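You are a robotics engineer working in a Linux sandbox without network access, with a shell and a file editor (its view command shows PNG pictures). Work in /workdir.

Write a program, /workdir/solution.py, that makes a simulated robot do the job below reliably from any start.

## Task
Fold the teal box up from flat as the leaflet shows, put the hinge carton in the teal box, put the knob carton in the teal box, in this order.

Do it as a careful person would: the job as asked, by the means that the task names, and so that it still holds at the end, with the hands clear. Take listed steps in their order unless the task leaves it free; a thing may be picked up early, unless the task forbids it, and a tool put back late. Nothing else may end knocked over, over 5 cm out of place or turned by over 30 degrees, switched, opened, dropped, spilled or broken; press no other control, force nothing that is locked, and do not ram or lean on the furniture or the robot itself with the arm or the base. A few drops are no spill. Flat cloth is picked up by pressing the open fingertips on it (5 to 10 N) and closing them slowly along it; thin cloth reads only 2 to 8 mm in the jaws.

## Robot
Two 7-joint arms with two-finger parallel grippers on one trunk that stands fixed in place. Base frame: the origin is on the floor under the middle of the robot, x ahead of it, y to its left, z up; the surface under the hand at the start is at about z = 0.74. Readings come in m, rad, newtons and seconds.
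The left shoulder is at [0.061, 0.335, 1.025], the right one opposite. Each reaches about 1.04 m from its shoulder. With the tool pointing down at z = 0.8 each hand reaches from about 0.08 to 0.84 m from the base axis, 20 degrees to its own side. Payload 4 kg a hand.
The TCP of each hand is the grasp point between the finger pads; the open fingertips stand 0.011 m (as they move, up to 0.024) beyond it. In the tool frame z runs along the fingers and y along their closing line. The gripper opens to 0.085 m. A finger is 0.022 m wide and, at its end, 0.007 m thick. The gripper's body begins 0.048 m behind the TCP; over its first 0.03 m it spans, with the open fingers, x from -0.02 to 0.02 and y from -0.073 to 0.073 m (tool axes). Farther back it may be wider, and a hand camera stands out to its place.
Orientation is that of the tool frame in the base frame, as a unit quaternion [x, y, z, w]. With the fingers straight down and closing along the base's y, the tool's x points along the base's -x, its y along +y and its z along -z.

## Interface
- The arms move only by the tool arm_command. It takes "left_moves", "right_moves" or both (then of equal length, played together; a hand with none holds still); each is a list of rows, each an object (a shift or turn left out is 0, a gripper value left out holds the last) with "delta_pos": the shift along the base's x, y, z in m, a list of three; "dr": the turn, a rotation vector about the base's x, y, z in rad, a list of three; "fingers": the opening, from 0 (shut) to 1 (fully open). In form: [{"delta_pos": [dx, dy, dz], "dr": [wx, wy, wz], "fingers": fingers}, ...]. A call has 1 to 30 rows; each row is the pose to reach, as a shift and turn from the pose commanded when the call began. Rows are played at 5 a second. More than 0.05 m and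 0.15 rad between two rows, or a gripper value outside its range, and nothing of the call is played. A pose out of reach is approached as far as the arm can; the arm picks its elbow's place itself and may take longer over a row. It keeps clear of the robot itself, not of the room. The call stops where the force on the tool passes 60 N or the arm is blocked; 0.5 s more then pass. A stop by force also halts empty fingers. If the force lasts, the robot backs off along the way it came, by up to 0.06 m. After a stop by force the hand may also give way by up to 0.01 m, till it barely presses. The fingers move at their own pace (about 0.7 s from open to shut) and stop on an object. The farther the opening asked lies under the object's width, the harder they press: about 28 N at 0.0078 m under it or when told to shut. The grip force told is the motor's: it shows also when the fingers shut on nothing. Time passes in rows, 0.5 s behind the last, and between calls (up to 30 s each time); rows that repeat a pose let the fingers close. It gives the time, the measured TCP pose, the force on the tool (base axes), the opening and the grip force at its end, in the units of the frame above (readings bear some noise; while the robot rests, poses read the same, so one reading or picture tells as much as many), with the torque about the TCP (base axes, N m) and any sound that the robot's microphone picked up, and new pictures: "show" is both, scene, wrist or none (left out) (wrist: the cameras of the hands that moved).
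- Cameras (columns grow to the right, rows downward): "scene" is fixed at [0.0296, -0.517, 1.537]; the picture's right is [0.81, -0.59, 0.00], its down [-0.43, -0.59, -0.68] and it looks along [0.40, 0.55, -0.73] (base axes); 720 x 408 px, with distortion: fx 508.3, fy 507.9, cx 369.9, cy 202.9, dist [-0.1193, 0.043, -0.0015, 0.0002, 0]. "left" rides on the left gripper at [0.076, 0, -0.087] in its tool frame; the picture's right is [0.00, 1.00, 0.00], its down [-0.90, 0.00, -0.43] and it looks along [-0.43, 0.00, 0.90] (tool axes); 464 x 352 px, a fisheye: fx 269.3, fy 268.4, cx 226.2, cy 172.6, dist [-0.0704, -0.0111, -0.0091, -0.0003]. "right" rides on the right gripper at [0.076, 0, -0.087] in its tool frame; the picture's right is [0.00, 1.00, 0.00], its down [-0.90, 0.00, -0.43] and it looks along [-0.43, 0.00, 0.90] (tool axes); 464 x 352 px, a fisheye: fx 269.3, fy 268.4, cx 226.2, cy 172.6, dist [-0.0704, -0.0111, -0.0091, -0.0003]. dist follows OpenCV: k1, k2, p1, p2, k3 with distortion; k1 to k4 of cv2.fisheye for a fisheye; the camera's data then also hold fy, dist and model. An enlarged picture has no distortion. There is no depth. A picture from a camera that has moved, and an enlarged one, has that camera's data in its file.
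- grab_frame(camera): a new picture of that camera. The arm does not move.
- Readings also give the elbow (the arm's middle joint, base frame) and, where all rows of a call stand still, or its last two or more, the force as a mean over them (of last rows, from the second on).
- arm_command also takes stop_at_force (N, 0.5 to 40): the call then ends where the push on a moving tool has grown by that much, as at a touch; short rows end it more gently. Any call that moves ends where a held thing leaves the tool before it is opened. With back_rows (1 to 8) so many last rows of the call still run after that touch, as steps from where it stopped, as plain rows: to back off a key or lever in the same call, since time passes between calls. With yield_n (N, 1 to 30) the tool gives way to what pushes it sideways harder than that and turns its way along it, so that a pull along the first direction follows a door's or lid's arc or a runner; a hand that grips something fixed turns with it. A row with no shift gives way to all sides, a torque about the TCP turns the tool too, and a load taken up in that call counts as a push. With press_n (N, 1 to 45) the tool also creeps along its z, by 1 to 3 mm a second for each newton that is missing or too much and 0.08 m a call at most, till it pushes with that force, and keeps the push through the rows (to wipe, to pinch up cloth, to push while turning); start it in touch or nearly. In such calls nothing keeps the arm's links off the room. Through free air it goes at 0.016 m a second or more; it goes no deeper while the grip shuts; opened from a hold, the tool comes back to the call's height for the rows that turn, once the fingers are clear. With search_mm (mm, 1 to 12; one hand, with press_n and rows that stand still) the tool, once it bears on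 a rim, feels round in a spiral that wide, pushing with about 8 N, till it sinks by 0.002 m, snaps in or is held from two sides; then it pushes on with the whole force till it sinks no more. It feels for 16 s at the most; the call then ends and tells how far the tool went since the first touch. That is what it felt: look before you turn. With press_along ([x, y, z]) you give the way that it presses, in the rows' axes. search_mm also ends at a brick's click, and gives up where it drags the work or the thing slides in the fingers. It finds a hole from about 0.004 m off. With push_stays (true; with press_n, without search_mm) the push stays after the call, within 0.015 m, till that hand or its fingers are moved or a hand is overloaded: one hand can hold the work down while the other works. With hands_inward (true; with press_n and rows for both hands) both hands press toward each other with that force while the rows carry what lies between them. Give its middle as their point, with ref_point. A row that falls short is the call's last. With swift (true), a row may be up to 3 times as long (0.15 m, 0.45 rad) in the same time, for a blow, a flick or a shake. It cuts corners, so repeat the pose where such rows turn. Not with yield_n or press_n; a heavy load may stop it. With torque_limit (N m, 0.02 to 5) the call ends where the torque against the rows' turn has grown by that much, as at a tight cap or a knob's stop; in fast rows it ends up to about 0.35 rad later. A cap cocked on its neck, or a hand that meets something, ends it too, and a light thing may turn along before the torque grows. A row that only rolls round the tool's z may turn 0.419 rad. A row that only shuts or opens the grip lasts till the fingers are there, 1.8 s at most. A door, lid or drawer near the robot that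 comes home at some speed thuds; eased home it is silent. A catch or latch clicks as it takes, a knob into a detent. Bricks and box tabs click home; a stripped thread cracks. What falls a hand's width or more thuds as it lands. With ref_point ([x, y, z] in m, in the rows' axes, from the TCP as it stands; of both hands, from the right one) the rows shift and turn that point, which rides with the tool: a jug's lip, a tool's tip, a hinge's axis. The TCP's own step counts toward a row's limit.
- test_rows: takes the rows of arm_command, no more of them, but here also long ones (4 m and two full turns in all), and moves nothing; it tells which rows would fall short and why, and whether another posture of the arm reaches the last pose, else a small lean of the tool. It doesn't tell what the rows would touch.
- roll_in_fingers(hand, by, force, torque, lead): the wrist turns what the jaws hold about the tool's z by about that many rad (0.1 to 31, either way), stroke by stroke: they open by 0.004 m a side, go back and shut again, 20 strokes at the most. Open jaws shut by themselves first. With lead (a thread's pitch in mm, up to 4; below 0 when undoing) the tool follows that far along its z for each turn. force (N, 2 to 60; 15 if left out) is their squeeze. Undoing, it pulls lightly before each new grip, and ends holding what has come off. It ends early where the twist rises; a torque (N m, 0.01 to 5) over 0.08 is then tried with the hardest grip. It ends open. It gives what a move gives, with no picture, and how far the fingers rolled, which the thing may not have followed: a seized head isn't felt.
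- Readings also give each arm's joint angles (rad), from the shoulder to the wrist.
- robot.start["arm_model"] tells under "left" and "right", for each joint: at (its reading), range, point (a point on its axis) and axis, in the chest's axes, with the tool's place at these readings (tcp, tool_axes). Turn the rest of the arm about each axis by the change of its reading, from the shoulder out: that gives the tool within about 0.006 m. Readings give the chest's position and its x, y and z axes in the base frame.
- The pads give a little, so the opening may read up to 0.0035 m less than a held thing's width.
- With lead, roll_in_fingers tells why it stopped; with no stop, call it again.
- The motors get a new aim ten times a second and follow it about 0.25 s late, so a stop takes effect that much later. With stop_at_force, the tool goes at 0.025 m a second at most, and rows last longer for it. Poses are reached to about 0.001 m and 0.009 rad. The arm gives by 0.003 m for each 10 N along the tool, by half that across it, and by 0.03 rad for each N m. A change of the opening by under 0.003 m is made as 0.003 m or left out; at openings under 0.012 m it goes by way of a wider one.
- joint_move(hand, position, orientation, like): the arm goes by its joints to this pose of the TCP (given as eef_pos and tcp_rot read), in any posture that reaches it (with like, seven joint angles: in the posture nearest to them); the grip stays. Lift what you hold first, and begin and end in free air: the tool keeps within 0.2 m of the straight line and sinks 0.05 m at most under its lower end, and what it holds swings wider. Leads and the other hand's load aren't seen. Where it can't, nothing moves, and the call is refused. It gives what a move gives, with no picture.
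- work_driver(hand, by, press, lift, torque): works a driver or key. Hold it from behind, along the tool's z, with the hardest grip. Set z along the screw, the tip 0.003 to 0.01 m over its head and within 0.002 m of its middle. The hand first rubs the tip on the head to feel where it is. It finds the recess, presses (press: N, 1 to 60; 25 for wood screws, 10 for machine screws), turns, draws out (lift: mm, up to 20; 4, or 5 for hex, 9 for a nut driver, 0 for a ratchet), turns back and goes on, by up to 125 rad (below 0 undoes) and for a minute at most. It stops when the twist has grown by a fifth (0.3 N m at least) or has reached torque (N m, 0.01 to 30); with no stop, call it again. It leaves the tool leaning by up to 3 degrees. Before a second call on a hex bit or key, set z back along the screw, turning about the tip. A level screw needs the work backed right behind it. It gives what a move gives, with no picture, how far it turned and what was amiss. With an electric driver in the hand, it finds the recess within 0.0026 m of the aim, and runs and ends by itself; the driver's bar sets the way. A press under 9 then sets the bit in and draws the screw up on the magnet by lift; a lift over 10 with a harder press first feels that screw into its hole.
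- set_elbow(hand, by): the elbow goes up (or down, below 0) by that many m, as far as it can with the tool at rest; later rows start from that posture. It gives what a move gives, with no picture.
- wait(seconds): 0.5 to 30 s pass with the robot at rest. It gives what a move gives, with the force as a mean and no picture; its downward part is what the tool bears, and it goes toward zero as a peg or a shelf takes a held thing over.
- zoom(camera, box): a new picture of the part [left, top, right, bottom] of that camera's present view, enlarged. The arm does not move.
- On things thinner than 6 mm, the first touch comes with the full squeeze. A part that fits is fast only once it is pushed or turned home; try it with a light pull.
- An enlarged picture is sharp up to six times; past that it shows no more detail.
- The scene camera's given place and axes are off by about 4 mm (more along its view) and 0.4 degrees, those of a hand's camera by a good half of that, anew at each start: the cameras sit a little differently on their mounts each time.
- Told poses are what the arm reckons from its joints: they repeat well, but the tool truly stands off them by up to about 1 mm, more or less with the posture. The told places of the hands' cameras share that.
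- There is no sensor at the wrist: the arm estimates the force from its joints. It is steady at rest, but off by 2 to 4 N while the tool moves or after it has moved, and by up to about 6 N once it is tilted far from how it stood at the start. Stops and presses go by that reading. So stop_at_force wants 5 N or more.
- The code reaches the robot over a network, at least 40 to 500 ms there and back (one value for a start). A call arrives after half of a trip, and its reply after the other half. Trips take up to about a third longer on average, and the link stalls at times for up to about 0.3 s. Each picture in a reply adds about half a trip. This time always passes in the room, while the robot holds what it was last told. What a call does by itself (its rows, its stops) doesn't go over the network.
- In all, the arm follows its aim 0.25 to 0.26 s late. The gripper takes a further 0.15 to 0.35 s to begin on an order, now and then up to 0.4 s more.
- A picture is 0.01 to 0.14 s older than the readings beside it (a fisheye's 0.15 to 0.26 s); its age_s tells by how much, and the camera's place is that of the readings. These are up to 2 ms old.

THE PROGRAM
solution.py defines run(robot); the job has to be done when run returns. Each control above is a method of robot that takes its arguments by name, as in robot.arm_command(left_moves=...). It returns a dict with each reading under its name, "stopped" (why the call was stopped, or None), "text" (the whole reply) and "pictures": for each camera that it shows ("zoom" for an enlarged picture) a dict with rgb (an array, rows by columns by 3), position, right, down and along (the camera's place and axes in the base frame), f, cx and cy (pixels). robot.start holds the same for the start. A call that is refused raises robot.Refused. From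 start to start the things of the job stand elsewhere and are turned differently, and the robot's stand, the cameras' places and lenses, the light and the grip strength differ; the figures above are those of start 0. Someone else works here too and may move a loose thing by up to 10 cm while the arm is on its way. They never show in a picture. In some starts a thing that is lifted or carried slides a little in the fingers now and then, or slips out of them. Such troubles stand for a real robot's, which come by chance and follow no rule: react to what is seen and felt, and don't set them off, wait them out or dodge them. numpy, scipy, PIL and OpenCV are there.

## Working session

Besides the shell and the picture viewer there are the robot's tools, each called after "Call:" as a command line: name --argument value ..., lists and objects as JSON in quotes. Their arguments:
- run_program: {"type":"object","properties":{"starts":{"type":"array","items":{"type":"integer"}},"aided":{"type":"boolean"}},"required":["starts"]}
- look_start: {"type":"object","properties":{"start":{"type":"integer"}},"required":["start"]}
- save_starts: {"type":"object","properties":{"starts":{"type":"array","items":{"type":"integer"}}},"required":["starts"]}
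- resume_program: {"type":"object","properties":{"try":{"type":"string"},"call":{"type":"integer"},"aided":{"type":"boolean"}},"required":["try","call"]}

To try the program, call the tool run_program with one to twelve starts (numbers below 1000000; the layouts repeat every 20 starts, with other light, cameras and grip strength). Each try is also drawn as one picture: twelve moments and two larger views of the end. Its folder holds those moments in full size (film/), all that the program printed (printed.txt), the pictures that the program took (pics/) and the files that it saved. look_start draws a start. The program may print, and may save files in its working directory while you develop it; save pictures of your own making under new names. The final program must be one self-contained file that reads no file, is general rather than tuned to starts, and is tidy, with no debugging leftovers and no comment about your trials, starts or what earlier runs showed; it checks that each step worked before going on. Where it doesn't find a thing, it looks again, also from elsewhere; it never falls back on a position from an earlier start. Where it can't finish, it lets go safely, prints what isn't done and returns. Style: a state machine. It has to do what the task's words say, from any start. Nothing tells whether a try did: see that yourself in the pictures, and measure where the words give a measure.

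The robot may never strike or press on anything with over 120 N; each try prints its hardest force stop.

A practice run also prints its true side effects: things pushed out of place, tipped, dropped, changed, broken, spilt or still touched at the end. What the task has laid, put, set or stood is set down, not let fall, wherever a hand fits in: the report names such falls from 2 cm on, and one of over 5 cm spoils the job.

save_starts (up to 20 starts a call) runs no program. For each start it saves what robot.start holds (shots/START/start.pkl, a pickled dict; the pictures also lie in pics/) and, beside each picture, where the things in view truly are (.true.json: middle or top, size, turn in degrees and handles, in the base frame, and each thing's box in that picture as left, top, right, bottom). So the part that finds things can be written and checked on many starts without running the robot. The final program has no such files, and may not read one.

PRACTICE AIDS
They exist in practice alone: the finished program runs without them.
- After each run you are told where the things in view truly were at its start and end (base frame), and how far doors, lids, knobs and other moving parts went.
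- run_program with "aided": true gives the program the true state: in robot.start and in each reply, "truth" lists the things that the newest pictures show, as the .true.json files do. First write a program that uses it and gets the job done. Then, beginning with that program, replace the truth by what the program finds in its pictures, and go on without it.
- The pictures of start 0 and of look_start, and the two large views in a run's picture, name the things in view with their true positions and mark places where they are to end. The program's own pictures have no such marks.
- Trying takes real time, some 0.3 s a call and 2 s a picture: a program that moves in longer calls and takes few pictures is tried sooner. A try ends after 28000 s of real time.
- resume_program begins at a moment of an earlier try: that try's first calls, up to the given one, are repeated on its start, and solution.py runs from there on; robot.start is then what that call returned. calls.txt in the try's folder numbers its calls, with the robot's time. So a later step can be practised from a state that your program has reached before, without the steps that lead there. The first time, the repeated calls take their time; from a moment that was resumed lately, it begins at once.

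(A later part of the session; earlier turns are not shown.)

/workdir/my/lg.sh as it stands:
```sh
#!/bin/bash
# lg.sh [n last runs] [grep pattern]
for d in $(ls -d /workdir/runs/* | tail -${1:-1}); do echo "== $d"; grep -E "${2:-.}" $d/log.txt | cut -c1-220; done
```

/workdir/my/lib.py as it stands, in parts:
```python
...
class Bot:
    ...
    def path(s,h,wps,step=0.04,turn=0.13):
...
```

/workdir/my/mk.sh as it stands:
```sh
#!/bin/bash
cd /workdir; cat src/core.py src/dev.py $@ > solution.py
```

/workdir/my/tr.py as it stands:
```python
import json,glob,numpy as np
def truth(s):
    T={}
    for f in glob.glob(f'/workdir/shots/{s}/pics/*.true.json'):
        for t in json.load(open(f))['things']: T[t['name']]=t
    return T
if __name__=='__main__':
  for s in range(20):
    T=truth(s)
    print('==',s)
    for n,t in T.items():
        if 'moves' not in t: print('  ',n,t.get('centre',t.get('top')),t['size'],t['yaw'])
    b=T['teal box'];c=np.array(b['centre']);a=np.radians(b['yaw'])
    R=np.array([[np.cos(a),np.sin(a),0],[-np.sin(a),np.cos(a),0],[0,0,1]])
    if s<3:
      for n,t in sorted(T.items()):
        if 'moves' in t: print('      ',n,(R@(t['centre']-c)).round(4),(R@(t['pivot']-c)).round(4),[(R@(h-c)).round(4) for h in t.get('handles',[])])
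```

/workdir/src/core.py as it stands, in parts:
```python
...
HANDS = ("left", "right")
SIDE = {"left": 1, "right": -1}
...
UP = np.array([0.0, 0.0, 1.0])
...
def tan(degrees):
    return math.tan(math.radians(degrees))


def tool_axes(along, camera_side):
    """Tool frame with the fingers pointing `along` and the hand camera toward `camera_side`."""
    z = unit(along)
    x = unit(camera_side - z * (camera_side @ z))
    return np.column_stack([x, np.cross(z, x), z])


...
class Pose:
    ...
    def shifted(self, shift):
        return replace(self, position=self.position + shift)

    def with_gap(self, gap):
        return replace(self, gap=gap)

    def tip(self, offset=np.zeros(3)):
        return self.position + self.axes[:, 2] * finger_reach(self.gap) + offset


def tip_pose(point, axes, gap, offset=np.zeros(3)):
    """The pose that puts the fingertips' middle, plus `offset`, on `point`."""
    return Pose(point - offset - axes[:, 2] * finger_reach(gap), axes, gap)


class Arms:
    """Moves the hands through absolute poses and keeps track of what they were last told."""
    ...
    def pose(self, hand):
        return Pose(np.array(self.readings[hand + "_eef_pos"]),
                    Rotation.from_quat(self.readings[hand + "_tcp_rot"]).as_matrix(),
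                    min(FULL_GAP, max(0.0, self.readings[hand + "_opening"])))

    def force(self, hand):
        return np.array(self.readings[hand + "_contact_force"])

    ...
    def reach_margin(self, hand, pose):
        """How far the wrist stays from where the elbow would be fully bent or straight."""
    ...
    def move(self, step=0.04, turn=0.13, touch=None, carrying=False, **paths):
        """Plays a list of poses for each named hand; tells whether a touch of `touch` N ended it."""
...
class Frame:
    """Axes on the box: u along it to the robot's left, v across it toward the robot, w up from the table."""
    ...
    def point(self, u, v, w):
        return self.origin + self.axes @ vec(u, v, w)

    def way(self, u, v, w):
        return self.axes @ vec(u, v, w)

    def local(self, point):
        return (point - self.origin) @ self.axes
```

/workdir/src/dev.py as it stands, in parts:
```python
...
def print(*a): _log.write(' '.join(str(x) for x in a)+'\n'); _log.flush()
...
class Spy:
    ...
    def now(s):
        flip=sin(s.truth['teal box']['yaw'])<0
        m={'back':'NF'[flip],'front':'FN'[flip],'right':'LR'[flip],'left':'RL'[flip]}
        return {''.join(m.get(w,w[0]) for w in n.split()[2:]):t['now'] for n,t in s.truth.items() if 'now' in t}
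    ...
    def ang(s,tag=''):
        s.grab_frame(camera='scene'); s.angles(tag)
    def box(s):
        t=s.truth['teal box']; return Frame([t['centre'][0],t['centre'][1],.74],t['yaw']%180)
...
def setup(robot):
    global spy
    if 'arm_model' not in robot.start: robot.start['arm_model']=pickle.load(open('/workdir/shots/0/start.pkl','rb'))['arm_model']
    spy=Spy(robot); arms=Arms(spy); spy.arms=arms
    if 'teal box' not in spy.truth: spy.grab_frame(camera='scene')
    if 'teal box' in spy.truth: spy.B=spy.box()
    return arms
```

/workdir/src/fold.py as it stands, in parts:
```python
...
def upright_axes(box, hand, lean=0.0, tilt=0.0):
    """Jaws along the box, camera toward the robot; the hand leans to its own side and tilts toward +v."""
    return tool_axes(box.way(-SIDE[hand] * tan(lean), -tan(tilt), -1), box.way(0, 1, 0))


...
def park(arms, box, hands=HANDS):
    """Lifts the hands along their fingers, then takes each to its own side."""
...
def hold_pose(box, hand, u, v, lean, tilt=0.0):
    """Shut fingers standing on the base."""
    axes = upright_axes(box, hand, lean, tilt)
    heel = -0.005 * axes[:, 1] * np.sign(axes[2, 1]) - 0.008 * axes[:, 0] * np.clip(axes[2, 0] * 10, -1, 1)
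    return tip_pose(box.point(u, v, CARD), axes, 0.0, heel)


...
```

Call:
resume_program --try "029_start13" --call 155 --aided true

```text
start 13: the program ran to its end; ended at 321 s after 24 calls; force stops 0; side effects: kit box left front ear is still touched; kit box left back ear is still touched; picture: runs/031_start13/film.png
truly, at the start (base frame, m): teal box middle [0.391, 0.001, 0.741], turned 77.0 degrees; hinge carton middle [0.53, 0.279, 0.754], turned 161.0 degrees; teal box inside top [0.387, 0.002, 0.743], turned 77.0 degrees; knob carton middle [0.512, -0.33, 0.754], turned -22.0 degrees; teal box right inner wall middle [0.438, 0.205, 0.741], turned to 0.0 degrees (shut 90.0, open 0.0); teal box right wall top middle [0.43, 0.172, 0.741], turned to 0.0 degrees (shut 90.0, open 0.0); teal box left front ear middle [0.456, -0.152, 0.741], turned to 0.0 degrees (shut 90.0, open 0.0); teal box left wall top middle [0.352, -0.169, 0.741], turned to 0.0 degrees (shut 90.0, open 0.0); teal box left outer wall middle [0.36, -0.135, 0.741], turned to 0.0 degrees (shut 90.0, open 0.0); teal box left inner wall middle [0.345, -0.203, 0.741], turned to 0.0 degrees (shut 90.0, open 0.0); teal box right outer wall middle [0.423, 0.138, 0.741], turned to 0.0 degrees (shut 90.0, open 0.0); teal box right front ear middle [0.516, 0.111, 0.741], turned to 0.0 degrees (shut 90.0, open 0.0); teal box right back ear middle [0.327, 0.154, 0.741], turned to 0.0 degrees (shut 90.0, open 0.0); teal box front wall middle [0.487, -0.021, 0.741], turned to 0.0 degrees (shut 90.0, open 0.0); teal box left back ear middle [0.267, -0.108, 0.741], turned to 0.0 degrees (shut 90.0, open 0.0); leaflet middle [0.723, -0.162, 0.873], turned -87.0 degrees
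truly, at the end (base frame, m): teal box middle [0.396, 0.003, 0.741], turned 79.0 degrees; hinge carton middle [0.53, 0.279, 0.754], turned 161.0 degrees; teal box inside top [0.392, 0.004, 0.743], turned 79.0 degrees; knob carton middle [0.512, -0.33, 0.754], turned -22.0 degrees; teal box left front ear middle [0.411, -0.112, 0.772], turned to 81.1 degrees (shut 90.0, open 0.0); teal box left back ear middle [0.337, -0.096, 0.772], turned to 83.9 degrees (shut 90.0, open 0.0); teal box right inner wall middle [0.419, 0.119, 0.806], turned to 80.1 degrees (shut 90.0, open 0.0); teal box left outer wall middle [0.368, -0.134, 0.742], turned to 0.6 degrees (shut 90.0, open 0.0); teal box right wall top middle [0.425, 0.148, 0.794], turned to 33.2 degrees (shut 90.0, open 0.0); teal box left wall top middle [0.361, -0.169, 0.742], turned to 0.0 degrees (shut 90.0, open 0.0); teal box right back ear middle [0.38, 0.115, 0.772], turned to 86.1 degrees (shut 90.0, open 0.0); teal box right front ear middle [0.453, 0.1, 0.772], turned to 86.5 degrees (shut 90.0, open 0.0); teal box right outer wall middle [0.421, 0.129, 0.766], turned to 51.1 degrees (shut 90.0, open 0.0); teal box left inner wall middle [0.354, -0.202, 0.743], turned to 0.0 degrees (shut 90.0, open 0.0); teal box front wall middle [0.461, -0.01, 0.773], turned to 89.1 degrees (shut 90.0, open 0.0); teal box back wall middle [0.33, 0.016, 0.773], turned to 88.5 degrees (shut 90.0, open 0.0)
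truly, parts that move: teal box right inner wall turns from 90 (shut) to 0 (open) degrees: 0 at the start, 0 to 125.6 on the way, 80.1 at the end; teal box right wall top turns from 90 (shut) to 0 (open) degrees: 0 at the start, 0 to 61.5 on the way, 33.2 at the end; teal box left front ear turns from 90 (shut) to 0 (open) degrees: 0 at the start, 0 to 89.2 on the way, 81.1 at the end; teal box left wall top turns from 90 (shut) to 0 (open) degrees: 0 at the start, 0 to 0 on the way, 0 at the end; teal box left outer wall turns from 90 (shut) to 0 (open) degrees: 0 at the start, 0 to 7 on the way, 0.6 at the end; teal box left inner wall turns from 90 (shut) to 0 (open) degrees: 0 at the start, 0 to 0 on the way, 0 at the end; teal box right outer wall turns from 90 (shut) to 0 (open) degrees: 0 at the start, 0 to 90.5 on the way, 51.1 at the end; teal box right front ear turns from 90 (shut) to 0 (open) degrees: 0 at the start, 0 to 101.4 on the way, 86.5 at the end
```

```bash
cd /workdir && my/lg.sh | sed -E 's/ r:-10[0-9],0,5[^ ]* e[^ ]* F[^ ]* o7[^ ]*//'
```

```text
== /workdir/runs/031_start13
#1 l:92,-1,19.8 e1,-1,2 F0,-2,4 o85.3 
  >  d0,0,0.0  Fw=89 LFe=88 LNe=87 Liw=80 Low=63 Lwt=34 Nw=89 RFe=81 RNe=84
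#3 l:81,0,90.0 e0,0,1 F0,-2,0 o85.3 c38
  >  d-1,1,0.0 tilt7 Fw=89 LFe=88 LNe=88 Liw=80 Low=68 Lwt=34 Nw=89 RFe=89 RNe=92 Row=7
#5 l:102,0,99.4 e0,0,-1 F-2,-1,0 
  >  d0,1,0.0  Fw=89 LFe=86 LNe=86 Liw=80 Low=51 Lwt=34 Nw=88 RFe=81 RNe=84 Row=1
MARK 6
#7 l:102,0,75.1 e0,1,0 F-2,-1,4 
  >  d0,1,0.0  Fw=89 LFe=86 LNe=86 Liw=80 Low=51 Lwt=34 Nw=88 RFe=81 RNe=84 Row=1
#9 l:103,0,68.0 e0,1,0 F-2,-2,1 
  >  d0,1,0.0  Fw=89 LFe=86 LNe=86 Liw=84 Low=51 Lwt=34 Nw=88 RFe=81 RNe=84 Row=1
#11 l:102,0,65.8 e0,0,2 F-1,-1,6 
  >  d0,1,0.0  Fw=89 LFe=86 LNe=86 Liw=86 Low=50 Lwt=35 Nw=88 RFe=81 RNe=84 Row=1
#13 l:102,0,65.4 e0,0,5 F1,2,15 
  >  d0,1,0.0  Fw=89 LFe=87 LNe=87 Liw=86 Low=51 Lwt=35 Nw=88 RFe=81 RNe=84 Row=1
#15 l:102,0,65.3 e-1,0,9 F2,3,22 
  >  d0,1,0.0  Fw=89 LFe=88 LNe=89 Liw=86 Low=51 Lwt=35 Nw=88 RFe=81 RNe=84 Row=1
#17 l:101,0,64.9 e-1,0,13 F3,5,31 
  >  d0,1,0.0  Fw=89 LFe=92 LNe=93 Liw=86 Low=51 Lwt=35 Nw=88 RFe=81 RNe=84 Row=1
#19 l:101,0,64.7 e-1,0,17 F3,7,40 
  >  d0,1,0.0  Fw=89 LFe=97 LNe=97 Liw=86 Low=52 Lwt=34 Nw=88 RFe=81 RNe=84 Row=1
#21 l:101,0,64.6 e-2,0,21 F2,7,48 
  >  d0,0,0.0  Fw=89 LFe=101 LNe=102 Liw=87 Low=52 Lwt=33 Nw=88 RFe=81 RNe=84 Row=1
#23 l:102,0,99.7 e-1,1,0 F-2,-1,1 
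  >  d0,0,0.0  Fw=89 LFe=86 LNe=86 Liw=80 Low=51 Lwt=33 Nw=88 RFe=81 RNe=84 Row=1
```

```bash
cd /workdir; tail -32 runs/025_start13/log.txt | sed -E 's/ r:-[0-9]*,-?[0-9],[^ ]* e[^ ]* F[^ ]*//' | cut -c1-150
```

```text
#63 l:217,0,3.7 e0,0,2 F-1,-2,6 o60.9 
#64 l:206,0,7.1 e9,0,1 F12,-3,-1 o63.2 
  > depth=13.0 d0,0,0.0  Fw=78 LFe=81 LNe=83 Liw=2 Lwt=2 Nw=76 RFe=83 RNe=85
#66 l:166,0,62.8 e2,0,3 F2,-2,4 o61.5 
  > top d0,0,0.0  Fw=78 LFe=81 LNe=83 Liw=59 Lwt=11 Nw=76 RFe=83 RNe=85
#68 l:192,0,60.1 e0,0,1 F-2,-2,0 o60.3 
#69 l:218,0,31.7 e0,1,2 F0,1,1 
  > under d0,0,0.0  Fw=78 LFe=81 LNe=83 Liw=54 Low=1 Lwt=9 Nw=76 RFe=83 RNe=85
#71 l:114,0,103.4 e0,0,1 F1,0,0 
  > up d0,0,0.0  Fw=78 LFe=83 LNe=83 Liw=48 Low=68 Lwt=9 Nw=76 RFe=83 RNe=85
MARK 72
#73 l:145,0,94.0 e0,0,1 F-2,-2,2 o75.7 
#74 l:124,0,88.7 e0,0,1 F0,0,3 o75.7 
  >  d0,0,0.0  Fw=78 LFe=88 LNe=87 Liw=49 Low=83 Lwt=9 Nw=76 RFe=83 RNe=85
#76 l:106,0,72.0 e0,0,1 F-1,-2,3 o75.7 
  >  d0,0,0.0  Fw=78 LFe=91 LNe=91 Liw=63 Low=90 Lwt=12 Nw=76 RFe=83 RNe=85
#78 l:95,0,65.9 e0,0,2 F2,-3,3 o60.0 
  >  d0,0,0.0  Fw=77 LFe=94 LNe=94 Liw=74 Low=91 Lwt=12 Nw=76 RFe=83 RNe=85
#80 l:87,0,61.0 e0,-1,1 F1,-1,1 o48.1 
  >  d0,0,0.0  Fw=77 LFe=94 LNe=93 Liw=83 Low=91 Lwt=12 Nw=76 RFe=83 RNe=85
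#82 l:87,0,52.2 e0,0,1 F0,-3,3 o45.2 
  >  d0,0,0.0  Fw=77 LFe=91 LNe=91 Liw=99 Low=90 Lwt=11 Nw=76 RFe=83 RNe=85
#84 l:89,0,45.1 e0,0,2 F-1,-1,5 o40.3 
  >  d0,0,0.0  Fw=77 LFe=90 LNe=90 Liw=112 Low=90 Lwt=11 Nw=76 RFe=83 RNe=85
#86 l:90,0,42.8 e-3,-1,7 F-4,1,14 o38.0 
  >  d0,0,0.0  Fw=78 LFe=90 LNe=90 Liw=115 Low=90 Lwt=14 Nw=77 RFe=83 RNe=85
#88 l:91,0,41.0 e-7,-1,10 F-8,2,20 o35.7 
  >  d0,0,0.0  Fw=78 LFe=90 LNe=90 Liw=116 Low=90 Lwt=19 Nw=78 RFe=83 RNe=85
#90 l:93,0,38.6 e-10,-1,9 F-12,2,17 o33.1 
  >  d0,-1,0.0  Fw=79 LFe=90 LNe=90 Liw=115 Low=90 Lwt=24 Nw=78 RFe=83 RNe=85
#92 l:95,-1,36.6 e-9,-1,8 F-12,1,13 o31.3 
  >  d1,-1,0.0  Fw=79 LFe=90 LNe=90 Liw=116 Low=90 Lwt=28 Nw=79 RFe=83 RNe=85
```

```bash
cd /workdir && cat > my/e.py <<'E'
def run(robot):
    arms=setup(robot); box=spy.B
    hand='left'; own=1; outward=box.way(own,0,0); g='right'
    def F(u, w, gap, lean=0.0, tilt=0.0, v=.04):
        axes = upright_axes(box, hand, lean, -tilt)
        return tip_pose(box.point(own * u, v, w), axes, gap, -axes[:,1]*np.sign(axes[:,1]@outward) * gap / 2)
    arms.aim[g]=hold_pose(box, g, -own * 0.05, 0, 20).shifted(-UP*.015)
    arms.move(step=.02,**{hand:[F(.115,.102,0)]})
    arms.move(step=0.01, **{hand: [F(0.11, 0.102, g, g * 200) for g in (0.015, 0.03, 0.045, 0.06, 0.075)]})
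    arms.move(step=.01,**{hand:[F(*a) for a in ((0.088, 0.097, 0.075, 15), (0.07, 0.08, 0.075, 15), (0.066, 0.072, 0.06, 15), (0.064, 0.066, 0.048, 15), (0.066, 0.055, 0.045, 10))]})
    spy.ang('half')
    park(arms,box,(g,))
    axes=tool_axes(box.way(own*tan(8),0,-1),outward)
    def ears(w,gap): return tip_pose(box.point(-own*.107,0,w),axes,gap)
    arms.move(**{g:[replace(ears(.2,.07),position=arms.aim[g].position),ears(.12,.07),ears(.08,.07)]})
    arms.move(step=.005,**{g:[ears(.048,.07)]*2}); spy.ang('ears')
    print('MARK',spy.n)
    arms.move(turn=.08,**{hand:[F(.066,.06,.045,0,40)]}); spy.ang('tilted')
    for a in ((.072,.048,.038),(.08,.04,.03),(.088,.036,.02),(.095,.034,.011),(.1,.032,.007)):
        arms.move(step=0.005, **{hand: [F(*a,0,40)]*2}); spy.ang()
    print('MARK',spy.n)
    for w in (.026,.02,.016,.012,.008,.004,0,-.004,-.008):
        arms.move(step=0.003, **{hand: [F(.1,w,.009,0,40)]*2})
        spy.ang(str(arms.readings['left_finger_force']))
        if arms.force(hand)[2]>45: break
    arms.move(**{hand: [F(.1,.025,.009,0,40)]*3}); spy.ang()
    arms.move(**{hand: [F(.09,.025,.03,0,40)]*3}); spy.ang()
E
my/mk.sh src/fold.py my/e.py
```

```text
(no output)
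```

Call:
resume_program --try "025_start13" --call 105 --aided true

```text
start 13: the program ran to its end; ended at 289 s after 42 calls; force stops 0; side effects: kit box left front ear is still touched; kit box left back ear is still touched; kit box right inner is still touched; picture: runs/032_start13/film.png
truly, at the start (base frame, m): teal box middle [0.391, 0.001, 0.741], turned 77.0 degrees; hinge carton middle [0.53, 0.279, 0.754], turned 161.0 degrees; teal box inside top [0.387, 0.002, 0.743], turned 77.0 degrees; knob carton middle [0.512, -0.33, 0.754], turned -22.0 degrees; teal box right inner wall middle [0.438, 0.205, 0.741], turned to 0.0 degrees (shut 90.0, open 0.0); teal box right wall top middle [0.43, 0.172, 0.741], turned to 0.0 degrees (shut 90.0, open 0.0); teal box left front ear middle [0.456, -0.152, 0.741], turned to 0.0 degrees (shut 90.0, open 0.0); teal box left wall top middle [0.352, -0.169, 0.741], turned to 0.0 degrees (shut 90.0, open 0.0); teal box left outer wall middle [0.36, -0.135, 0.741], turned to 0.0 degrees (shut 90.0, open 0.0); teal box left inner wall middle [0.345, -0.203, 0.741], turned to 0.0 degrees (shut 90.0, open 0.0); teal box right outer wall middle [0.423, 0.138, 0.741], turned to 0.0 degrees (shut 90.0, open 0.0); teal box right front ear middle [0.516, 0.111, 0.741], turned to 0.0 degrees (shut 90.0, open 0.0); teal box right back ear middle [0.327, 0.154, 0.741], turned to 0.0 degrees (shut 90.0, open 0.0); teal box front wall middle [0.487, -0.021, 0.741], turned to 0.0 degrees (shut 90.0, open 0.0); teal box left back ear middle [0.267, -0.108, 0.741], turned to 0.0 degrees (shut 90.0, open 0.0); leaflet middle [0.723, -0.162, 0.873], turned -87.0 degrees
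truly, at the end (base frame, m): teal box middle [0.394, 0.002, 0.742], turned 79.0 degrees; hinge carton middle [0.53, 0.279, 0.754], turned 161.0 degrees; teal box inside top [0.39, 0.003, 0.744], turned 79.0 degrees; knob carton middle [0.512, -0.33, 0.754], turned -22.0 degrees; teal box right back ear middle [0.379, 0.112, 0.773], turned to 89.6 degrees (shut 90.0, open 0.0); teal box right outer wall middle [0.415, 0.109, 0.775], turned to 89.5 degrees (shut 90.0, open 0.0); teal box right inner wall middle [0.412, 0.097, 0.78], turned to 112.4 degrees (shut 90.0, open 0.0); teal box right wall top middle [0.414, 0.106, 0.808], turned to 55.3 degrees (shut 90.0, open 0.0); teal box left front ear middle [0.409, -0.112, 0.771], turned to 81.5 degrees (shut 90.0, open 0.0); teal box left back ear middle [0.338, -0.097, 0.771], turned to 85.0 degrees (shut 90.0, open 0.0); teal box right front ear middle [0.449, 0.099, 0.773], turned to 89.6 degrees (shut 90.0, open 0.0); teal box left outer wall middle [0.368, -0.135, 0.742], turned to 0.8 degrees (shut 90.0, open 0.0); teal box left wall top middle [0.361, -0.169, 0.742], turned to -0.0 degrees (shut 90.0, open 0.0); teal box back wall middle [0.33, 0.015, 0.774], turned to 91.4 degrees (shut 90.0, open 0.0); teal box left inner wall middle [0.354, -0.203, 0.742], turned to 0.0 degrees (shut 90.0, open 0.0); teal box front wall middle [0.459, -0.01, 0.774], turned to 91.4 degrees (shut 90.0, open 0.0)
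truly, parts that move: teal box right inner wall turns from 90 (shut) to 0 (open) degrees: 0 at the start, 0 to 138.6 on the way, 112.4 at the end; teal box right wall top turns from 90 (shut) to 0 (open) degrees: 0 at the start, -0.5 to 70.2 on the way, 55.3 at the end; teal box left front ear turns from 90 (shut) to 0 (open) degrees: 0 at the start, 0 to 82.8 on the way, 81.5 at the end; teal box left wall top turns from 90 (shut) to 0 (open) degrees: 0 at the start, 0 to 0 on the way, -0 at the end; teal box left outer wall turns from 90 (shut) to 0 (open) degrees: 0 at the start, 0 to 1.2 on the way, 0.8 at the end; teal box left inner wall turns from 90 (shut) to 0 (open) degrees: 0 at the start, 0 to 0 on the way, 0 at the end; teal box right outer wall turns from 90 (shut) to 0 (open) degrees: 0 at the start, 0 to 91.2 on the way, 89.5 at the end; teal box right front ear turns from 90 (shut) to 0 (open) degrees: 0 at the start, 0 to 94.1 on the way, 89.6 at the end
```

```bash
cd /workdir && my/lg.sh | sed -E 's/ r:-10[0-9],0,5[^ ]* e[^ ]* F[^ ]* o7[^ ]*//'
```

```text
== /workdir/runs/032_start13
#1 l:115,40,101.4 e0,1,-1 F0,-2,1 r:-45,0,2.6 e0,0,13 F-5,3,29 
#2 l:146,39,92.2 e0,0,0 F0,-2,3 o75.7 r:-45,0,2.5 e0,0,13 F-6,3,30 
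#3 l:87,39,51.4 e0,0,0 F-2,-2,2 o45.2 r:-45,0,2.5 e0,0,13 F-5,3,29 
  > half d0,0,0.0  Fw=78 LFe=93 LNe=93 Liw=98 Low=91 Lwt=13 Nw=76 RFe=83 RNe=85
#5 r:-100,0,140.2 e-1,1,0 F1,-2,0 
#6 r:-162,0,222.5 e-1,0,1 F1,-1,0 
#7 r:-170,0,221.3 e-1,0,1 F0,-1,0 
#8 r:-107,0,80.9 e0,1,1 F0,0,0 o69.9 
#9 
  > ears d0,0,0.0  Fw=92 LFe=90 LNe=90 Liw=103 Low=90 Lwt=9 Nw=91 RFe=82 RNe=85
MARK 10
#11 l:88,39,60.1 e0,-1,0 F0,-1,1 o45.5 c32
  > tilted d0,0,0.0  Fw=92 LFe=90 LNe=90 Liw=107 Low=89 Lwt=8 Nw=91 RFe=82 RNe=84
#13 l:91,39,47.8 e0,-1,0 F-1,-3,2 o37.7 c34
  >  d0,0,0.0  Fw=92 LFe=90 LNe=90 Liw=123 Low=90 Lwt=9 Nw=91 RFe=82 RNe=84
#15 l:94,39,40.0 e0,0,0 F-3,-1,3 o30.7 
  >  d0,0,0.0  Fw=92 LFe=90 LNe=90 Liw=136 Low=89 Lwt=9 Nw=91 RFe=82 RNe=84
#17 l:98,39,35.9 e0,-1,0 F-1,-1,2 o24.4 
  >  d0,0,-1.0  Fw=92 LFe=90 LNe=90 Liw=138 Low=90 Lwt=17 Nw=91 RFe=81 RNe=84
#19 l:100,39,36.0 e0,-1,2 F-5,-2,5 o20.3 
  >  d0,0,0.0  Fw=92 LFe=90 LNe=90 Liw=134 Low=90 Lwt=29 Nw=91 RFe=81 RNe=84
#21 l:103,39,34.2 e0,-1,2 F-3,0,8 o13.3 
  >  d0,0,0.0  Fw=91 LFe=90 LNe=90 Liw=127 Low=90 Lwt=46 Nw=91 RFe=81 RNe=84
MARK 22
#23 l:104,38,29.4 e0,-1,3 F-1,-1,9 o10.7 
  > 4.9 d0,0,0.0  Fw=91 LFe=90 LNe=90 Liw=123 Low=90 Lwt=54 Nw=91 RFe=81 RNe=84
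#25 l:104,39,22.4 e0,-1,2 F0,-2,6 o10.7 
  > 4.1 d0,0,0.0  Fw=91 LFe=90 LNe=90 Liw=122 Low=90 Lwt=56 Nw=91 RFe=81 RNe=84
#27 l:105,38,20.6 e1,-1,5 F2,1,14 o10.4 
  > 3.8 d0,0,0.0  Fw=91 LFe=90 LNe=90 Liw=120 Low=90 Lwt=58 Nw=91 RFe=81 RNe=84
#29 l:105,38,19.6 e0,-2,8 F2,1,19 o9.9 
  > 3.6 d0,0,0.0  Fw=91 LFe=90 LNe=90 Liw=118 Low=90 Lwt=61 Nw=91 RFe=81 RNe=84
#31 l:105,37,18.2 e1,-2,11 F2,2,24 o9.9 
  > 3.5 d0,0,0.0  Fw=91 LFe=90 LNe=90 Liw=111 Low=90 Lwt=68 Nw=91 RFe=81 RNe=84
#33 l:105,37,17.5 e0,-2,14 F4,3,34 o10.4 
  > 3.3 d0,0,0.0  Fw=91 LFe=90 LNe=90 Liw=110 Low=90 Lwt=69 Nw=91 RFe=81 RNe=84
#35 l:105,36,16.6 e0,-2,17 F5,5,40 o10.4 
  > 4.5 d0,0,0.0  Fw=91 LFe=90 LNe=90 Liw=109 Low=90 Lwt=70 Nw=91 RFe=81 RNe=84
#37 l:104,36,16.0 e0,-3,21 F6,6,49 o10.4 
  > 4.5 d0,0,0.0  Fw=91 LFe=90 LNe=90 Liw=108 Low=90 Lwt=70 Nw=91 RFe=81 RNe=84
#39 l:104,40,24.2 e0,0,-1 F-3,-3,0 o9.9 
  >  d0,1,0.0 tilt1 Fw=91 LFe=90 LNe=90 Liw=111 Low=90 Lwt=68 Nw=91 RFe=82 RNe=85 Row=1
#41 l:104,39,25.0 e0,-1,0 F-3,-1,-1 o29.9 
  >  d0,1,0.0  Fw=91 LFe=90 LNe=90 Liw=112 Low=90 Lwt=55 Nw=91 RFe=82 RNe=85 Row=1
```

```bash
cd /workdir && cat > my/e.py <<'E'
def run(robot):
    arms=setup(robot); box=spy.B
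    hand='left'; own=1; outward=box.way(own,0,0); g='right'
    def F(u, w, gap, lean=0.0, tilt=0.0, v=.04):
        axes = upright_axes(box, hand, lean, -tilt)
        return tip_pose(box.point(own * u, v, w), axes, gap, -axes[:,1]*np.sign(axes[:,1]@outward) * gap / 2)
    arms.aim[hand]=F(.1,.004,.009,0,40)
    A=arms.aim[hand]
    def ang():
        spy.grab_frame(camera='scene'); n=spy.now(); print('   ',n['Low'],n['Lwt'],n['Liw'],arms.readings['left_finger_force'])
    ang()
    for gap in (.005,.002,0):
        arms.move(**{hand: [A.with_gap(gap)]*5}); ang()
    for dz in (.004,.008):
        arms.move(**{hand: [A.with_gap(0).shifted(-UP*dz)]*3}); ang()
    arms.move(**{hand: [A.with_gap(.03).shifted(-UP*dz)]*5}); ang()
    arms.move(**{hand: [F(.09,.025,.03,0,40)]*3}); spy.ang()
E
my/mk.sh src/fold.py my/e.py
```

```text
(no output)
```

Call:
resume_program --try "032_start13" --call 139 --aided true

```text
start 13: the program ran to its end; ended at 298 s after 15 calls; force stops 0; side effects: kit box left front ear is still touched; kit box left back ear is still touched; kit box right inner is still touched; picture: runs/033_start13/film.png
truly, at the start (base frame, m): teal box middle [0.391, 0.001, 0.741], turned 77.0 degrees; hinge carton middle [0.53, 0.279, 0.754], turned 161.0 degrees; teal box inside top [0.387, 0.002, 0.743], turned 77.0 degrees; knob carton middle [0.512, -0.33, 0.754], turned -22.0 degrees; teal box right inner wall middle [0.438, 0.205, 0.741], turned to 0.0 degrees (shut 90.0, open 0.0); teal box right wall top middle [0.43, 0.172, 0.741], turned to 0.0 degrees (shut 90.0, open 0.0); teal box left front ear middle [0.456, -0.152, 0.741], turned to 0.0 degrees (shut 90.0, open 0.0); teal box left wall top middle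 [0.352, -0.169, 0.741], turned to 0.0 degrees (shut 90.0, open 0.0); teal box left outer wall middle [0.36, -0.135, 0.741], turned to 0.0 degrees (shut 90.0, open 0.0); teal box left inner wall middle [0.345, -0.203, 0.741], turned to 0.0 degrees (shut 90.0, open 0.0); teal box right outer wall middle [0.423, 0.138, 0.741], turned to 0.0 degrees (shut 90.0, open 0.0); teal box right front ear middle [0.516, 0.111, 0.741], turned to 0.0 degrees (shut 90.0, open 0.0); teal box right back ear middle [0.327, 0.154, 0.741], turned to 0.0 degrees (shut 90.0, open 0.0); teal box front wall middle [0.487, -0.021, 0.741], turned to 0.0 degrees (shut 90.0, open 0.0); teal box left back ear middle [0.267, -0.108, 0.741], turned to 0.0 degrees (shut 90.0, open 0.0); leaflet middle [0.723, -0.162, 0.873], turned -87.0 degrees
truly, at the end (base frame, m): teal box middle [0.395, 0.002, 0.742], turned 79.0 degrees; hinge carton middle [0.53, 0.279, 0.754], turned 161.0 degrees; teal box inside top [0.391, 0.003, 0.743], turned 79.0 degrees; knob carton middle [0.512, -0.33, 0.754], turned -22.0 degrees; teal box right back ear middle [0.381, 0.112, 0.771], turned to 89.6 degrees (shut 90.0, open 0.0); teal box right inner wall middle [0.414, 0.096, 0.778], turned to 108.3 degrees (shut 90.0, open 0.0); teal box right outer wall middle [0.417, 0.109, 0.773], turned to 89.3 degrees (shut 90.0, open 0.0); teal box left front ear middle [0.409, -0.112, 0.771], turned to 81.0 degrees (shut 90.0, open 0.0); teal box left back ear middle [0.339, -0.097, 0.771], turned to 84.0 degrees (shut 90.0, open 0.0); teal box left outer wall middle [0.368, -0.135, 0.742], turned to 0.4 degrees (shut 90.0, open 0.0); teal box left wall top middle [0.361, -0.169, 0.742], turned to -0.0 degrees (shut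 90.0, open 0.0); teal box back wall middle [0.331, 0.015, 0.773], turned to 91.4 degrees (shut 90.0, open 0.0); teal box left inner wall middle [0.354, -0.203, 0.742], turned to -0.0 degrees (shut 90.0, open 0.0); teal box front wall middle [0.46, -0.011, 0.773], turned to 91.4 degrees (shut 90.0, open 0.0); leaflet middle [0.723, -0.162, 0.873], turned -87.0 degrees
truly, parts that move: teal box right inner wall turns from 90 (shut) to 0 (open) degrees: 0 at the start, 0 to 138.6 on the way, 108.3 at the end; teal box right wall top turns from 90 (shut) to 0 (open) degrees: 0 at the start, 0 to 69.8 on the way, 57.7 at the end; teal box left front ear turns from 90 (shut) to 0 (open) degrees: 0 at the start, 0 to 82.8 on the way, 81 at the end; teal box left wall top turns from 90 (shut) to 0 (open) degrees: 0 at the start, 0 to 0 on the way, -0 at the end; teal box left outer wall turns from 90 (shut) to 0 (open) degrees: 0 at the start, 0 to 0.4 on the way, 0.4 at the end; teal box left inner wall turns from 90 (shut) to 0 (open) degrees: 0 at the start, 0 to 0 on the way, -0 at the end; teal box right outer wall turns from 90 (shut) to 0 (open) degrees: 0 at the start, 0 to 91.2 on the way, 89.3 at the end; teal box right front ear turns from 90 (shut) to 0 (open) degrees: 0 at the start, 0 to 94.1 on the way, 89.6 at the end
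```

```bash
cd /workdir && my/lg.sh | sed -E 's/ r:-10[0-9],0,5[^ ]* e[^ ]* F[^ ]* o7[^ ]*//'
```

```text
== /workdir/runs/033_start13
    89.9 69.3 109.6 3.1
#2 l:105,37,17.1 e1,-2,14 F5,3,35 o9.3 
    89.9 69.8 110.2 11.8
#4 l:105,37,17.0 e1,-2,14 F5,3,35 o9.3 
    89.9 69.8 110.3 16.3
#6 l:105,37,17.0 e1,-2,14 F5,3,35 o9.3 
    90.0 69.7 110.3 26.8
#8 l:105,37,17.0 e1,-2,18 F6,4,44 o9.3 
    90.0 69.7 110.4 26.5
#10 l:105,37,17.0 e1,-2,22 F7,6,53 o9.3 
    90.0 69.7 110.4 26.6
#12 l:105,35,19.4 e1,-3,23 F-2,0,4 o30.4 
    90.1 61.5 107.2 0.4
#14 l:104,39,24.4 e-1,0,-1 F-2,-1,1 o30.4 
  >  d0,0,0.0  Fw=91 LFe=90 LNe=90 Liw=108 Low=89 Lwt=58 Nw=91 RFe=81 RNe=84
```

```bash
cd /workdir && cat > my/e.py <<'E'
def run(robot):
    arms=setup(robot); box=spy.B; spy.verbose=False
    hand='left'; own=1; outward=box.way(own,0,0); g='right'
    def F(u, w, gap, lean=0.0, tilt=0.0, v=.04):
        axes = upright_axes(box, hand, lean, -tilt)
        return tip_pose(box.point(own * u, v, w), axes, gap, -axes[:,1]*np.sign(axes[:,1]@outward) * gap / 2)
    arms.aim[hand]=F(.1,.004,.009,0,40)
    def ang():
        spy.grab_frame(camera='scene'); n=spy.now(); r=arms.readings; P=arms.pose(hand)
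        f=arms.force(hand)@box.axes; T=np.array(r[hand+'_ft_torque'])@box.axes; c=box.local(P.position)
        dw=.068-c[2]; v=c[1]+(T[0]+dw*f[1])/max(f[2],1); u=c[0]+(dw*f[0]-T[1])/max(f[2],1)
        print('   ',n['Low'],n['Lwt'],n['Liw'],'grip',r['left_finger_force'],r['left_opening'],'tip',box.local(P.tip())*1000,'F',f,'T',T*100,'cop u %.0f v %.0f'%(u*1000,v*1000))
    ang()
    for tilt,w0 in ((40,.022),(50,.034),(33,.016)):
        arms.move(turn=.05,**{hand: [F(.1,max(w0+.005,.03),.009,0,tilt)]*3}); print('tilt',tilt); ang()
        for k in range(9):
            arms.move(step=0.003, **{hand: [F(.1,w0-k*.004,.009,0,tilt)]*3}); ang()
            if arms.force(hand)[2]>45: break
        arms.move(**{hand: [F(.1,.04,.009,0,tilt)]*3})
E
my/mk.sh src/fold.py my/e.py
```

```text
(no output)
```

Call:
resume_program --try "032_start13" --call 139 --aided true

```text
start 13: the program ran to its end; ended at 359 s after 63 calls; force stops 0; side effects: kit box left front ear is still touched; kit box left back ear is still touched; kit box right side is still touched; kit box right inner is still touched; picture: runs/034_start13/film.png
truly, at the start (base frame, m): teal box middle [0.391, 0.001, 0.741], turned 77.0 degrees; hinge carton middle [0.53, 0.279, 0.754], turned 161.0 degrees; teal box inside top [0.387, 0.002, 0.743], turned 77.0 degrees; knob carton middle [0.512, -0.33, 0.754], turned -22.0 degrees; teal box right inner wall middle [0.438, 0.205, 0.741], turned to 0.0 degrees (shut 90.0, open 0.0); teal box right wall top middle [0.43, 0.172, 0.741], turned to 0.0 degrees (shut 90.0, open 0.0); teal box left front ear middle [0.456, -0.152, 0.741], turned to 0.0 degrees (shut 90.0, open 0.0); teal box left wall top middle [0.352, -0.169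, 0.741], turned to 0.0 degrees (shut 90.0, open 0.0); teal box left outer wall middle [0.36, -0.135, 0.741], turned to 0.0 degrees (shut 90.0, open 0.0); teal box left inner wall middle [0.345, -0.203, 0.741], turned to 0.0 degrees (shut 90.0, open 0.0); teal box right outer wall middle [0.423, 0.138, 0.741], turned to 0.0 degrees (shut 90.0, open 0.0); teal box right front ear middle [0.516, 0.111, 0.741], turned to 0.0 degrees (shut 90.0, open 0.0); teal box right back ear middle [0.327, 0.154, 0.741], turned to 0.0 degrees (shut 90.0, open 0.0); teal box front wall middle [0.487, -0.021, 0.741], turned to 0.0 degrees (shut 90.0, open 0.0); teal box left back ear middle [0.267, -0.108, 0.741], turned to 0.0 degrees (shut 90.0, open 0.0); leaflet middle [0.723, -0.162, 0.873], turned -87.0 degrees
truly, at the end (base frame, m): teal box middle [0.398, 0.006, 0.756], turned 80.0 degrees; hinge carton middle [0.53, 0.279, 0.754], turned 161.0 degrees; teal box inside top [0.394, 0.007, 0.758], turned 80.0 degrees; knob carton middle [0.512, -0.33, 0.754], turned -22.0 degrees; teal box right outer wall middle [0.415, 0.108, 0.802], turned to 89.6 degrees (shut 90.0, open 0.0); teal box right inner wall middle [0.414, 0.102, 0.802], turned to 88.5 degrees (shut 90.0, open 0.0); teal box right wall top middle [0.414, 0.101, 0.833], turned to 91.9 degrees (shut 90.0, open 0.0); teal box left back ear middle [0.344, -0.096, 0.772], turned to 85.9 degrees (shut 90.0, open 0.0); teal box left front ear middle [0.416, -0.11, 0.771], turned to 81.7 degrees (shut 90.0, open 0.0); teal box left outer wall middle [0.375, -0.131, 0.742], turned to 7.7 degrees (shut 90.0, open 0.0); teal box left wall top middle [0.369, -0.165, 0.742], turned to 0.2 degrees (shut 90.0, open 0.0);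 teal box back wall middle [0.332, 0.013, 0.788], turned to 90.0 degrees (shut 90.0, open 0.0); teal box left inner wall middle [0.364, -0.199, 0.742], turned to 0.0 degrees (shut 90.0, open 0.0); teal box front wall middle [0.463, -0.009, 0.787], turned to 90.5 degrees (shut 90.0, open 0.0); leaflet middle [0.723, -0.162, 0.873], turned -87.0 degrees
truly, parts that move: teal box right inner wall turns from 90 (shut) to 0 (open) degrees: 0 at the start, 0 to 120.6 on the way, 88.5 at the end; teal box right wall top turns from 90 (shut) to 0 (open) degrees: 0 at the start, 0 to 94 on the way, 91.9 at the end; teal box left front ear turns from 90 (shut) to 0 (open) degrees: 0 at the start, 0 to 83.4 on the way, 81.7 at the end; teal box left wall top turns from 90 (shut) to 0 (open) degrees: 0 at the start, 0 to 0.2 on the way, 0.2 at the end; teal box left outer wall turns from 90 (shut) to 0 (open) degrees: 0 at the start, 0 to 7.7 on the way, 7.7 at the end; teal box left inner wall turns from 90 (shut) to 0 (open) degrees: 0 at the start, 0 to 0 on the way, 0 at the end; teal box right outer wall turns from 90 (shut) to 0 (open) degrees: 0 at the start, 0 to 90.4 on the way, 89.6 at the end; teal box right front ear turns from 90 (shut) to 0 (open) degrees: 0 at the start, 0 to 90 on the way, 89.6 at the end
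```

```bash
cd /workdir && my/lg.sh | sed -E 's/ r:-10[0-9],0,5[^ ]* e[^ ]* F[^ ]* o7[^ ]*//; s/ +/ /g'
```

```text
== /workdir/runs/034_start13
 89.9 69.3 109.6 grip 3.1 0.0104 tip [105. 37.1 17.3] F [ 3.5 2.4 33.4] T [-104.7 -22.4 -24. ] cop u 115 v -7
tilt 40
 90.0 66.8 112.1 grip 4.0 0.0104 tip [104.4 39.2 28.7] F [-2.5 -1.1 -1. ] T [-14.4 -20.1 -23. ] cop u 253 v -143
#4 l:104,39,21.3 e0,-1,-1 F-1,-1,-1 o9.9 stopped in row 5 (left hand): the held thing left the tool; the commanded pose is now the measured one
 90.4 58.7 120.2 grip 4.0 0.0099 tip [104.3 39.8 22. ] F [ 1.2 -1. -0.3] T [-11.5 6.9 5. ] cop u 68 v -118
 90.4 59.8 119.5 grip 3.1 0.0096 tip [104.2 39.9 21. ] F [-0.1 -0. 5.4] T [-19.4 -4.8 6. ] cop u 113 v -12
 90.2 64.7 115.1 grip 2.8 0.0093 tip [104.6 39.4 19.4] F [ 2.3 0.8 12.2] T [-46.3 -8. 5. ] cop u 117 v -12
#11 l:104,39,17.4 e0,-1,8 F2,2,19 o9.6 heard: click, click
 89.7 80.4 99.8 grip 3.3 0.0096 tip [104.5 39.1 17.4] F [ 2.3 2.4 19.3] T [-74.2 -16.5 -3. ] cop u 117 v -11
 89.9 80.6 99.7 grip 3.1 0.0093 tip [104.4 38.7 16.6] F [ 2.5 1.7 26. ] T [-92.3 -23. -8. ] cop u 116 v -10
 90.0 86.3 94.1 grip 4.1 0.0096 tip [104.1 38.2 15.6] F [ 2.4 4.4 33.5] T [-137. -28.7 -26. ] cop u 115 v -13
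 90.1 90.4 90.0 grip 4.5 0.0096 tip [104.1 37.5 14.8] F [ 3.8 5. 40.8] T [-165.3 -25. -19. ] cop u 113 v -14
 90.0 93.4 87.0 grip 5.0 0.0096 tip [104. 37. 13.5] F [ 4.1 7.1 47.1] T [-188.4 -26.4 -16. ] cop u 113 v -12
tilt 50
 89.6 93.0 87.3 grip 5.6 0.0107 tip [105. 39.7 38.6] F [0.9 0.6 0.9] T [-87.6 -21.1 -13. ] cop u 328 v -847
#24 l:104,40,34.3 e0,0,0 F-2,-1,0 o9.6 stopped in row 4 (left hand): the held thing left the tool; the commanded pose is now the measured one
 89.6 89.8 90.3 grip 1.3 0.0096 tip [104.1 40.3 34.4] F [-2. -1.4 -0.3] T [ 9.4 -6.3 -34. ] cop u 132 v 90
 89.6 89.4 90.7 grip 1.1 0.0096 tip [103.9 39.8 30.7] F [-0.2 -2. 2.7] T [10.8 7.2 -5. ] cop u 76 v 45
 89.6 89.1 91.1 grip 0.5 0.0096 tip [103.9 39.8 27.9] F [-2.3 -2.7 4.4] T [ 17.6 -1.7 -23. ] cop u 95 v 46
 89.8 89.1 91.1 grip 1.2 0.0096 tip [103.8 39.4 27.1] F [-0.4 0.5 11.8] T [-25.9 2.1 -11. ] cop u 101 v 0
 90.3 89.1 91.1 grip 1.6 0.0096 tip [103.5 38.8 26.2] F [ 0.1 1. 18.5] T [-50.8 -5.8 -13. ] cop u 107 v -5
 90.4 89.4 91.1 grip 1.3 0.0096 tip [103.5 38. 25.2] F [ 1.2 2.5 26.8] T [-86.7 -4.6 -12. ] cop u 106 v -10
 90.4 90.5 89.9 grip 1.7 0.0096 tip [103.6 37.7 24.4] F [ 1.5 2.7 34.3] T [-122.6 -13.7 -19. ] cop u 109 v -14
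 90.4 93.1 87.3 grip 2.5 0.0099 tip [103.4 37.3 23.6] F [ 2.6 5.6 42.1] T [-159.9 -15.8 -16. ] cop u 109 v -15
 90.4 94.0 86.4 grip 1.7 0.0099 tip [103.3 36.6 22.8] F [ 3.4 5.6 48.9] T [-182.3 -16.1 -18. ] cop u 109 v -15
tilt 33
 89.6 91.5 88.5 grip 1.9 0.0099 tip [104.5 41. 30.6] F [-1.7 -2.8 1.4] T [ 4.8 -19.4 -14. ] cop u 223 v 28
#46 l:104,40,16.7 e0,1,1 F-2,-3,1 o9.9 stopped in row 6 (left hand): the held thing left the tool; the commanded pose is now the measured one
 89.6 90.4 89.6 grip 1.2 0.0096 tip [104.6 39.5 16.8] F [-1.4 -3.1 1. ] T [ 20.9 -23.5 -4. ] cop u 295 v 138
 89.6 90.0 90.2 grip 0.8 0.0096 tip [104.6 39.4 12.7] F [-1.5 -3.2 3.8] T [ 10.5 -12.2 7. ] cop u 123 v 24
 89.6 89.9 90.3 grip 0.9 0.0096 tip [104.4 39.1 11. ] F [-1. -1.2 8.5] T [ -9.9 -17.2 6. ] cop u 120 v 9
 89.7 89.9 90.3 grip 1.3 0.0096 tip [104.1 38.6 10.2] F [-0.1 -0.6 15.8] T [-35.8 -20.2 8. ] cop u 117 v 2
 89.9 89.9 90.3 grip 1.2 0.0096 tip [103.9 38.2 9.6] F [ 0.7 1.2 22.4] T [-60.3 -25. 4. ] cop u 116 v 0
 90.2 90.1 90.3 grip 2.0 0.0099 tip [103.9 37.4 9. ] F [ 1.1 3.1 32. ] T [-108.8 -32.4 1. ] cop u 115 v -5
 90.4 91.1 89.3 grip 2.4 0.0099 tip [103.8 36.9 8.6] F [ 2.3 4.9 39.3] T [-130. -33.4 2. ] cop u 114 v -4
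 90.4 92.8 87.6 grip 2.6 0.0099 tip [103.9 36.8 8.2] F [ 3.8 6.7 48.4] T [-137.6 -30.8 3. ] cop u 113 v 1
```

```bash
cd /workdir
cat > my/reach.py <<'E'
import sys,pickle; sys.path.insert(0,'/workdir/my')
exec(open('/workdir/src/core.py').read()+open('/workdir/src/fold.py').read())
from tr import truth
class R: pass
for s in range(20):
    r=R(); r.start=pickle.load(open(f'/workdir/shots/{s}/start.pkl','rb')); arms=Arms(r); T=truth(s); t=T['teal box']
    B=Frame([*t['centre'][:2],.74],t['yaw']%180); o=[]
    for h in HANDS:
        for sg in (1,-1):
            o.append('%4d'%(1000*arms.reach_margin(h,tip_pose(B.point(SIDE[h]*.1046,sg*.04,.014),upright_axes(B,h,0,-40*sg),.01))))
        o.append('|')
    print(s,t['centre'][:2],t['yaw']%180,*o,*[(n[0],(B.local(np.array(T[n]['centre']))[:2]*1000).round().astype(int).tolist()) for n in ('hinge carton','knob carton')], np.round(r.start['chest position'],3).tolist())
E
python3 my/reach.py
```

```text
0 [0.465, -0.081] 47.0  -22  168 |  225  119 | ('h', [273, 231]) ('k', [-252, -118]) [-0.0, -0.0, 1.025]
1 [0.441, 0.046] 75.0  112   36 |  160  132 | ('h', [326, -18]) ('k', [-421, -88]) [0.0, -0.0, 1.025]
2 [0.441, 0.123] 83.0  159  -12 |  100  179 | ('h', [299, 118]) ('k', [-381, -35]) [0.0, 0.0, 1.025]
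3 [0.482, -0.005] 119.0  185  156 |   29  113 | ('h', [206, -255]) ('k', [-217, 237]) [-0.0, 0.0, 1.025]
4 [0.414, 0.021] 81.0  141   27 |  177   82 | ('h', [355, -59]) ('k', [-354, -21]) [0.0, 0.0, 1.025]
5 [0.443, 0.008] 81.0  109   58 |  153   88 | ('h', [317, 34]) ('k', [-312, -87]) [0.0, 0.0, 1.025]
6 [0.562, 0.113] 61.0   -5  162 |   70  201 | ('h', [245, 125]) ('k', [-310, -314]) [0.0, -0.0, 1.025]
7 [0.575, -0.023] 64.0  -59  202 |   91  187 | ('h', [300, 138]) ('k', [-440, -83]) [-0.0, -0.0, 1.025]
8 [0.563, -0.08] 83.0  -29  205 |   56  120 | ('h', [321, 190]) ('k', [-305, 69]) [0.0, -0.0, 1.025]
9 [0.376, -0.121] 50.0   27  117 |  136   26 | ('h', [214, 314]) ('k', [-109, -323]) [0.0, 0.0, 1.025]
10 [0.437, 0.115] 79.0  150   -4 |  120  180 | ('h', [186, 176]) ('k', [-425, -79]) [-0.0, -0.0, 1.025]
11 [0.419, -0.039] 107.0  191  120 |  124   24 | ('h', [306, -194]) ('k', [-234, 118]) [-0.0, -0.0, 1.025]
12 [0.435, 0.08] 93.0  169   11 |   94  122 | ('h', [295, -131]) ('k', [-383, 31]) [0.0, 0.0, 1.025]
13 [0.391, 0.001] 77.0  143   24 |  218   63 | ('h', [302, -73]) ('k', [-295, -192]) [-0.0, -0.0, 1.025]
14 [0.415, 0.087] 106.0  234    6 |   70  106 | ('h', [207, -168]) ('k', [-348, -46]) [-0.0, -0.0, 1.025]
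15 [0.444, 0.089] 81.0  134   15 |  121  155 | ('h', [387, -4]) ('k', [-422, 42]) [0.0, 0.0, 1.025]
16 [0.549, 0.048] 69.0   -2  145 |   80  209 | ('h', [355, 183]) ('k', [-304, -150]) [-0.0, -0.0, 1.025]
17 [0.388, 0.079] 93.0  221  -27 |  135   97 | ('h', [330, -121]) ('k', [-295, -146]) [0.0, -0.0, 1.025]
18 [0.507, -0.044] 67.0   -2  148 |  157  114 | ('h', [354, 136]) ('k', [-281, -24]) [-0.0, 0.0, 1.025]
19 [0.546, 0.067] 80.0   27  118 |   42  199 | ('h', [341, 120]) ('k', [-166, -175]) [-0.0, -0.0, 1.025]
```

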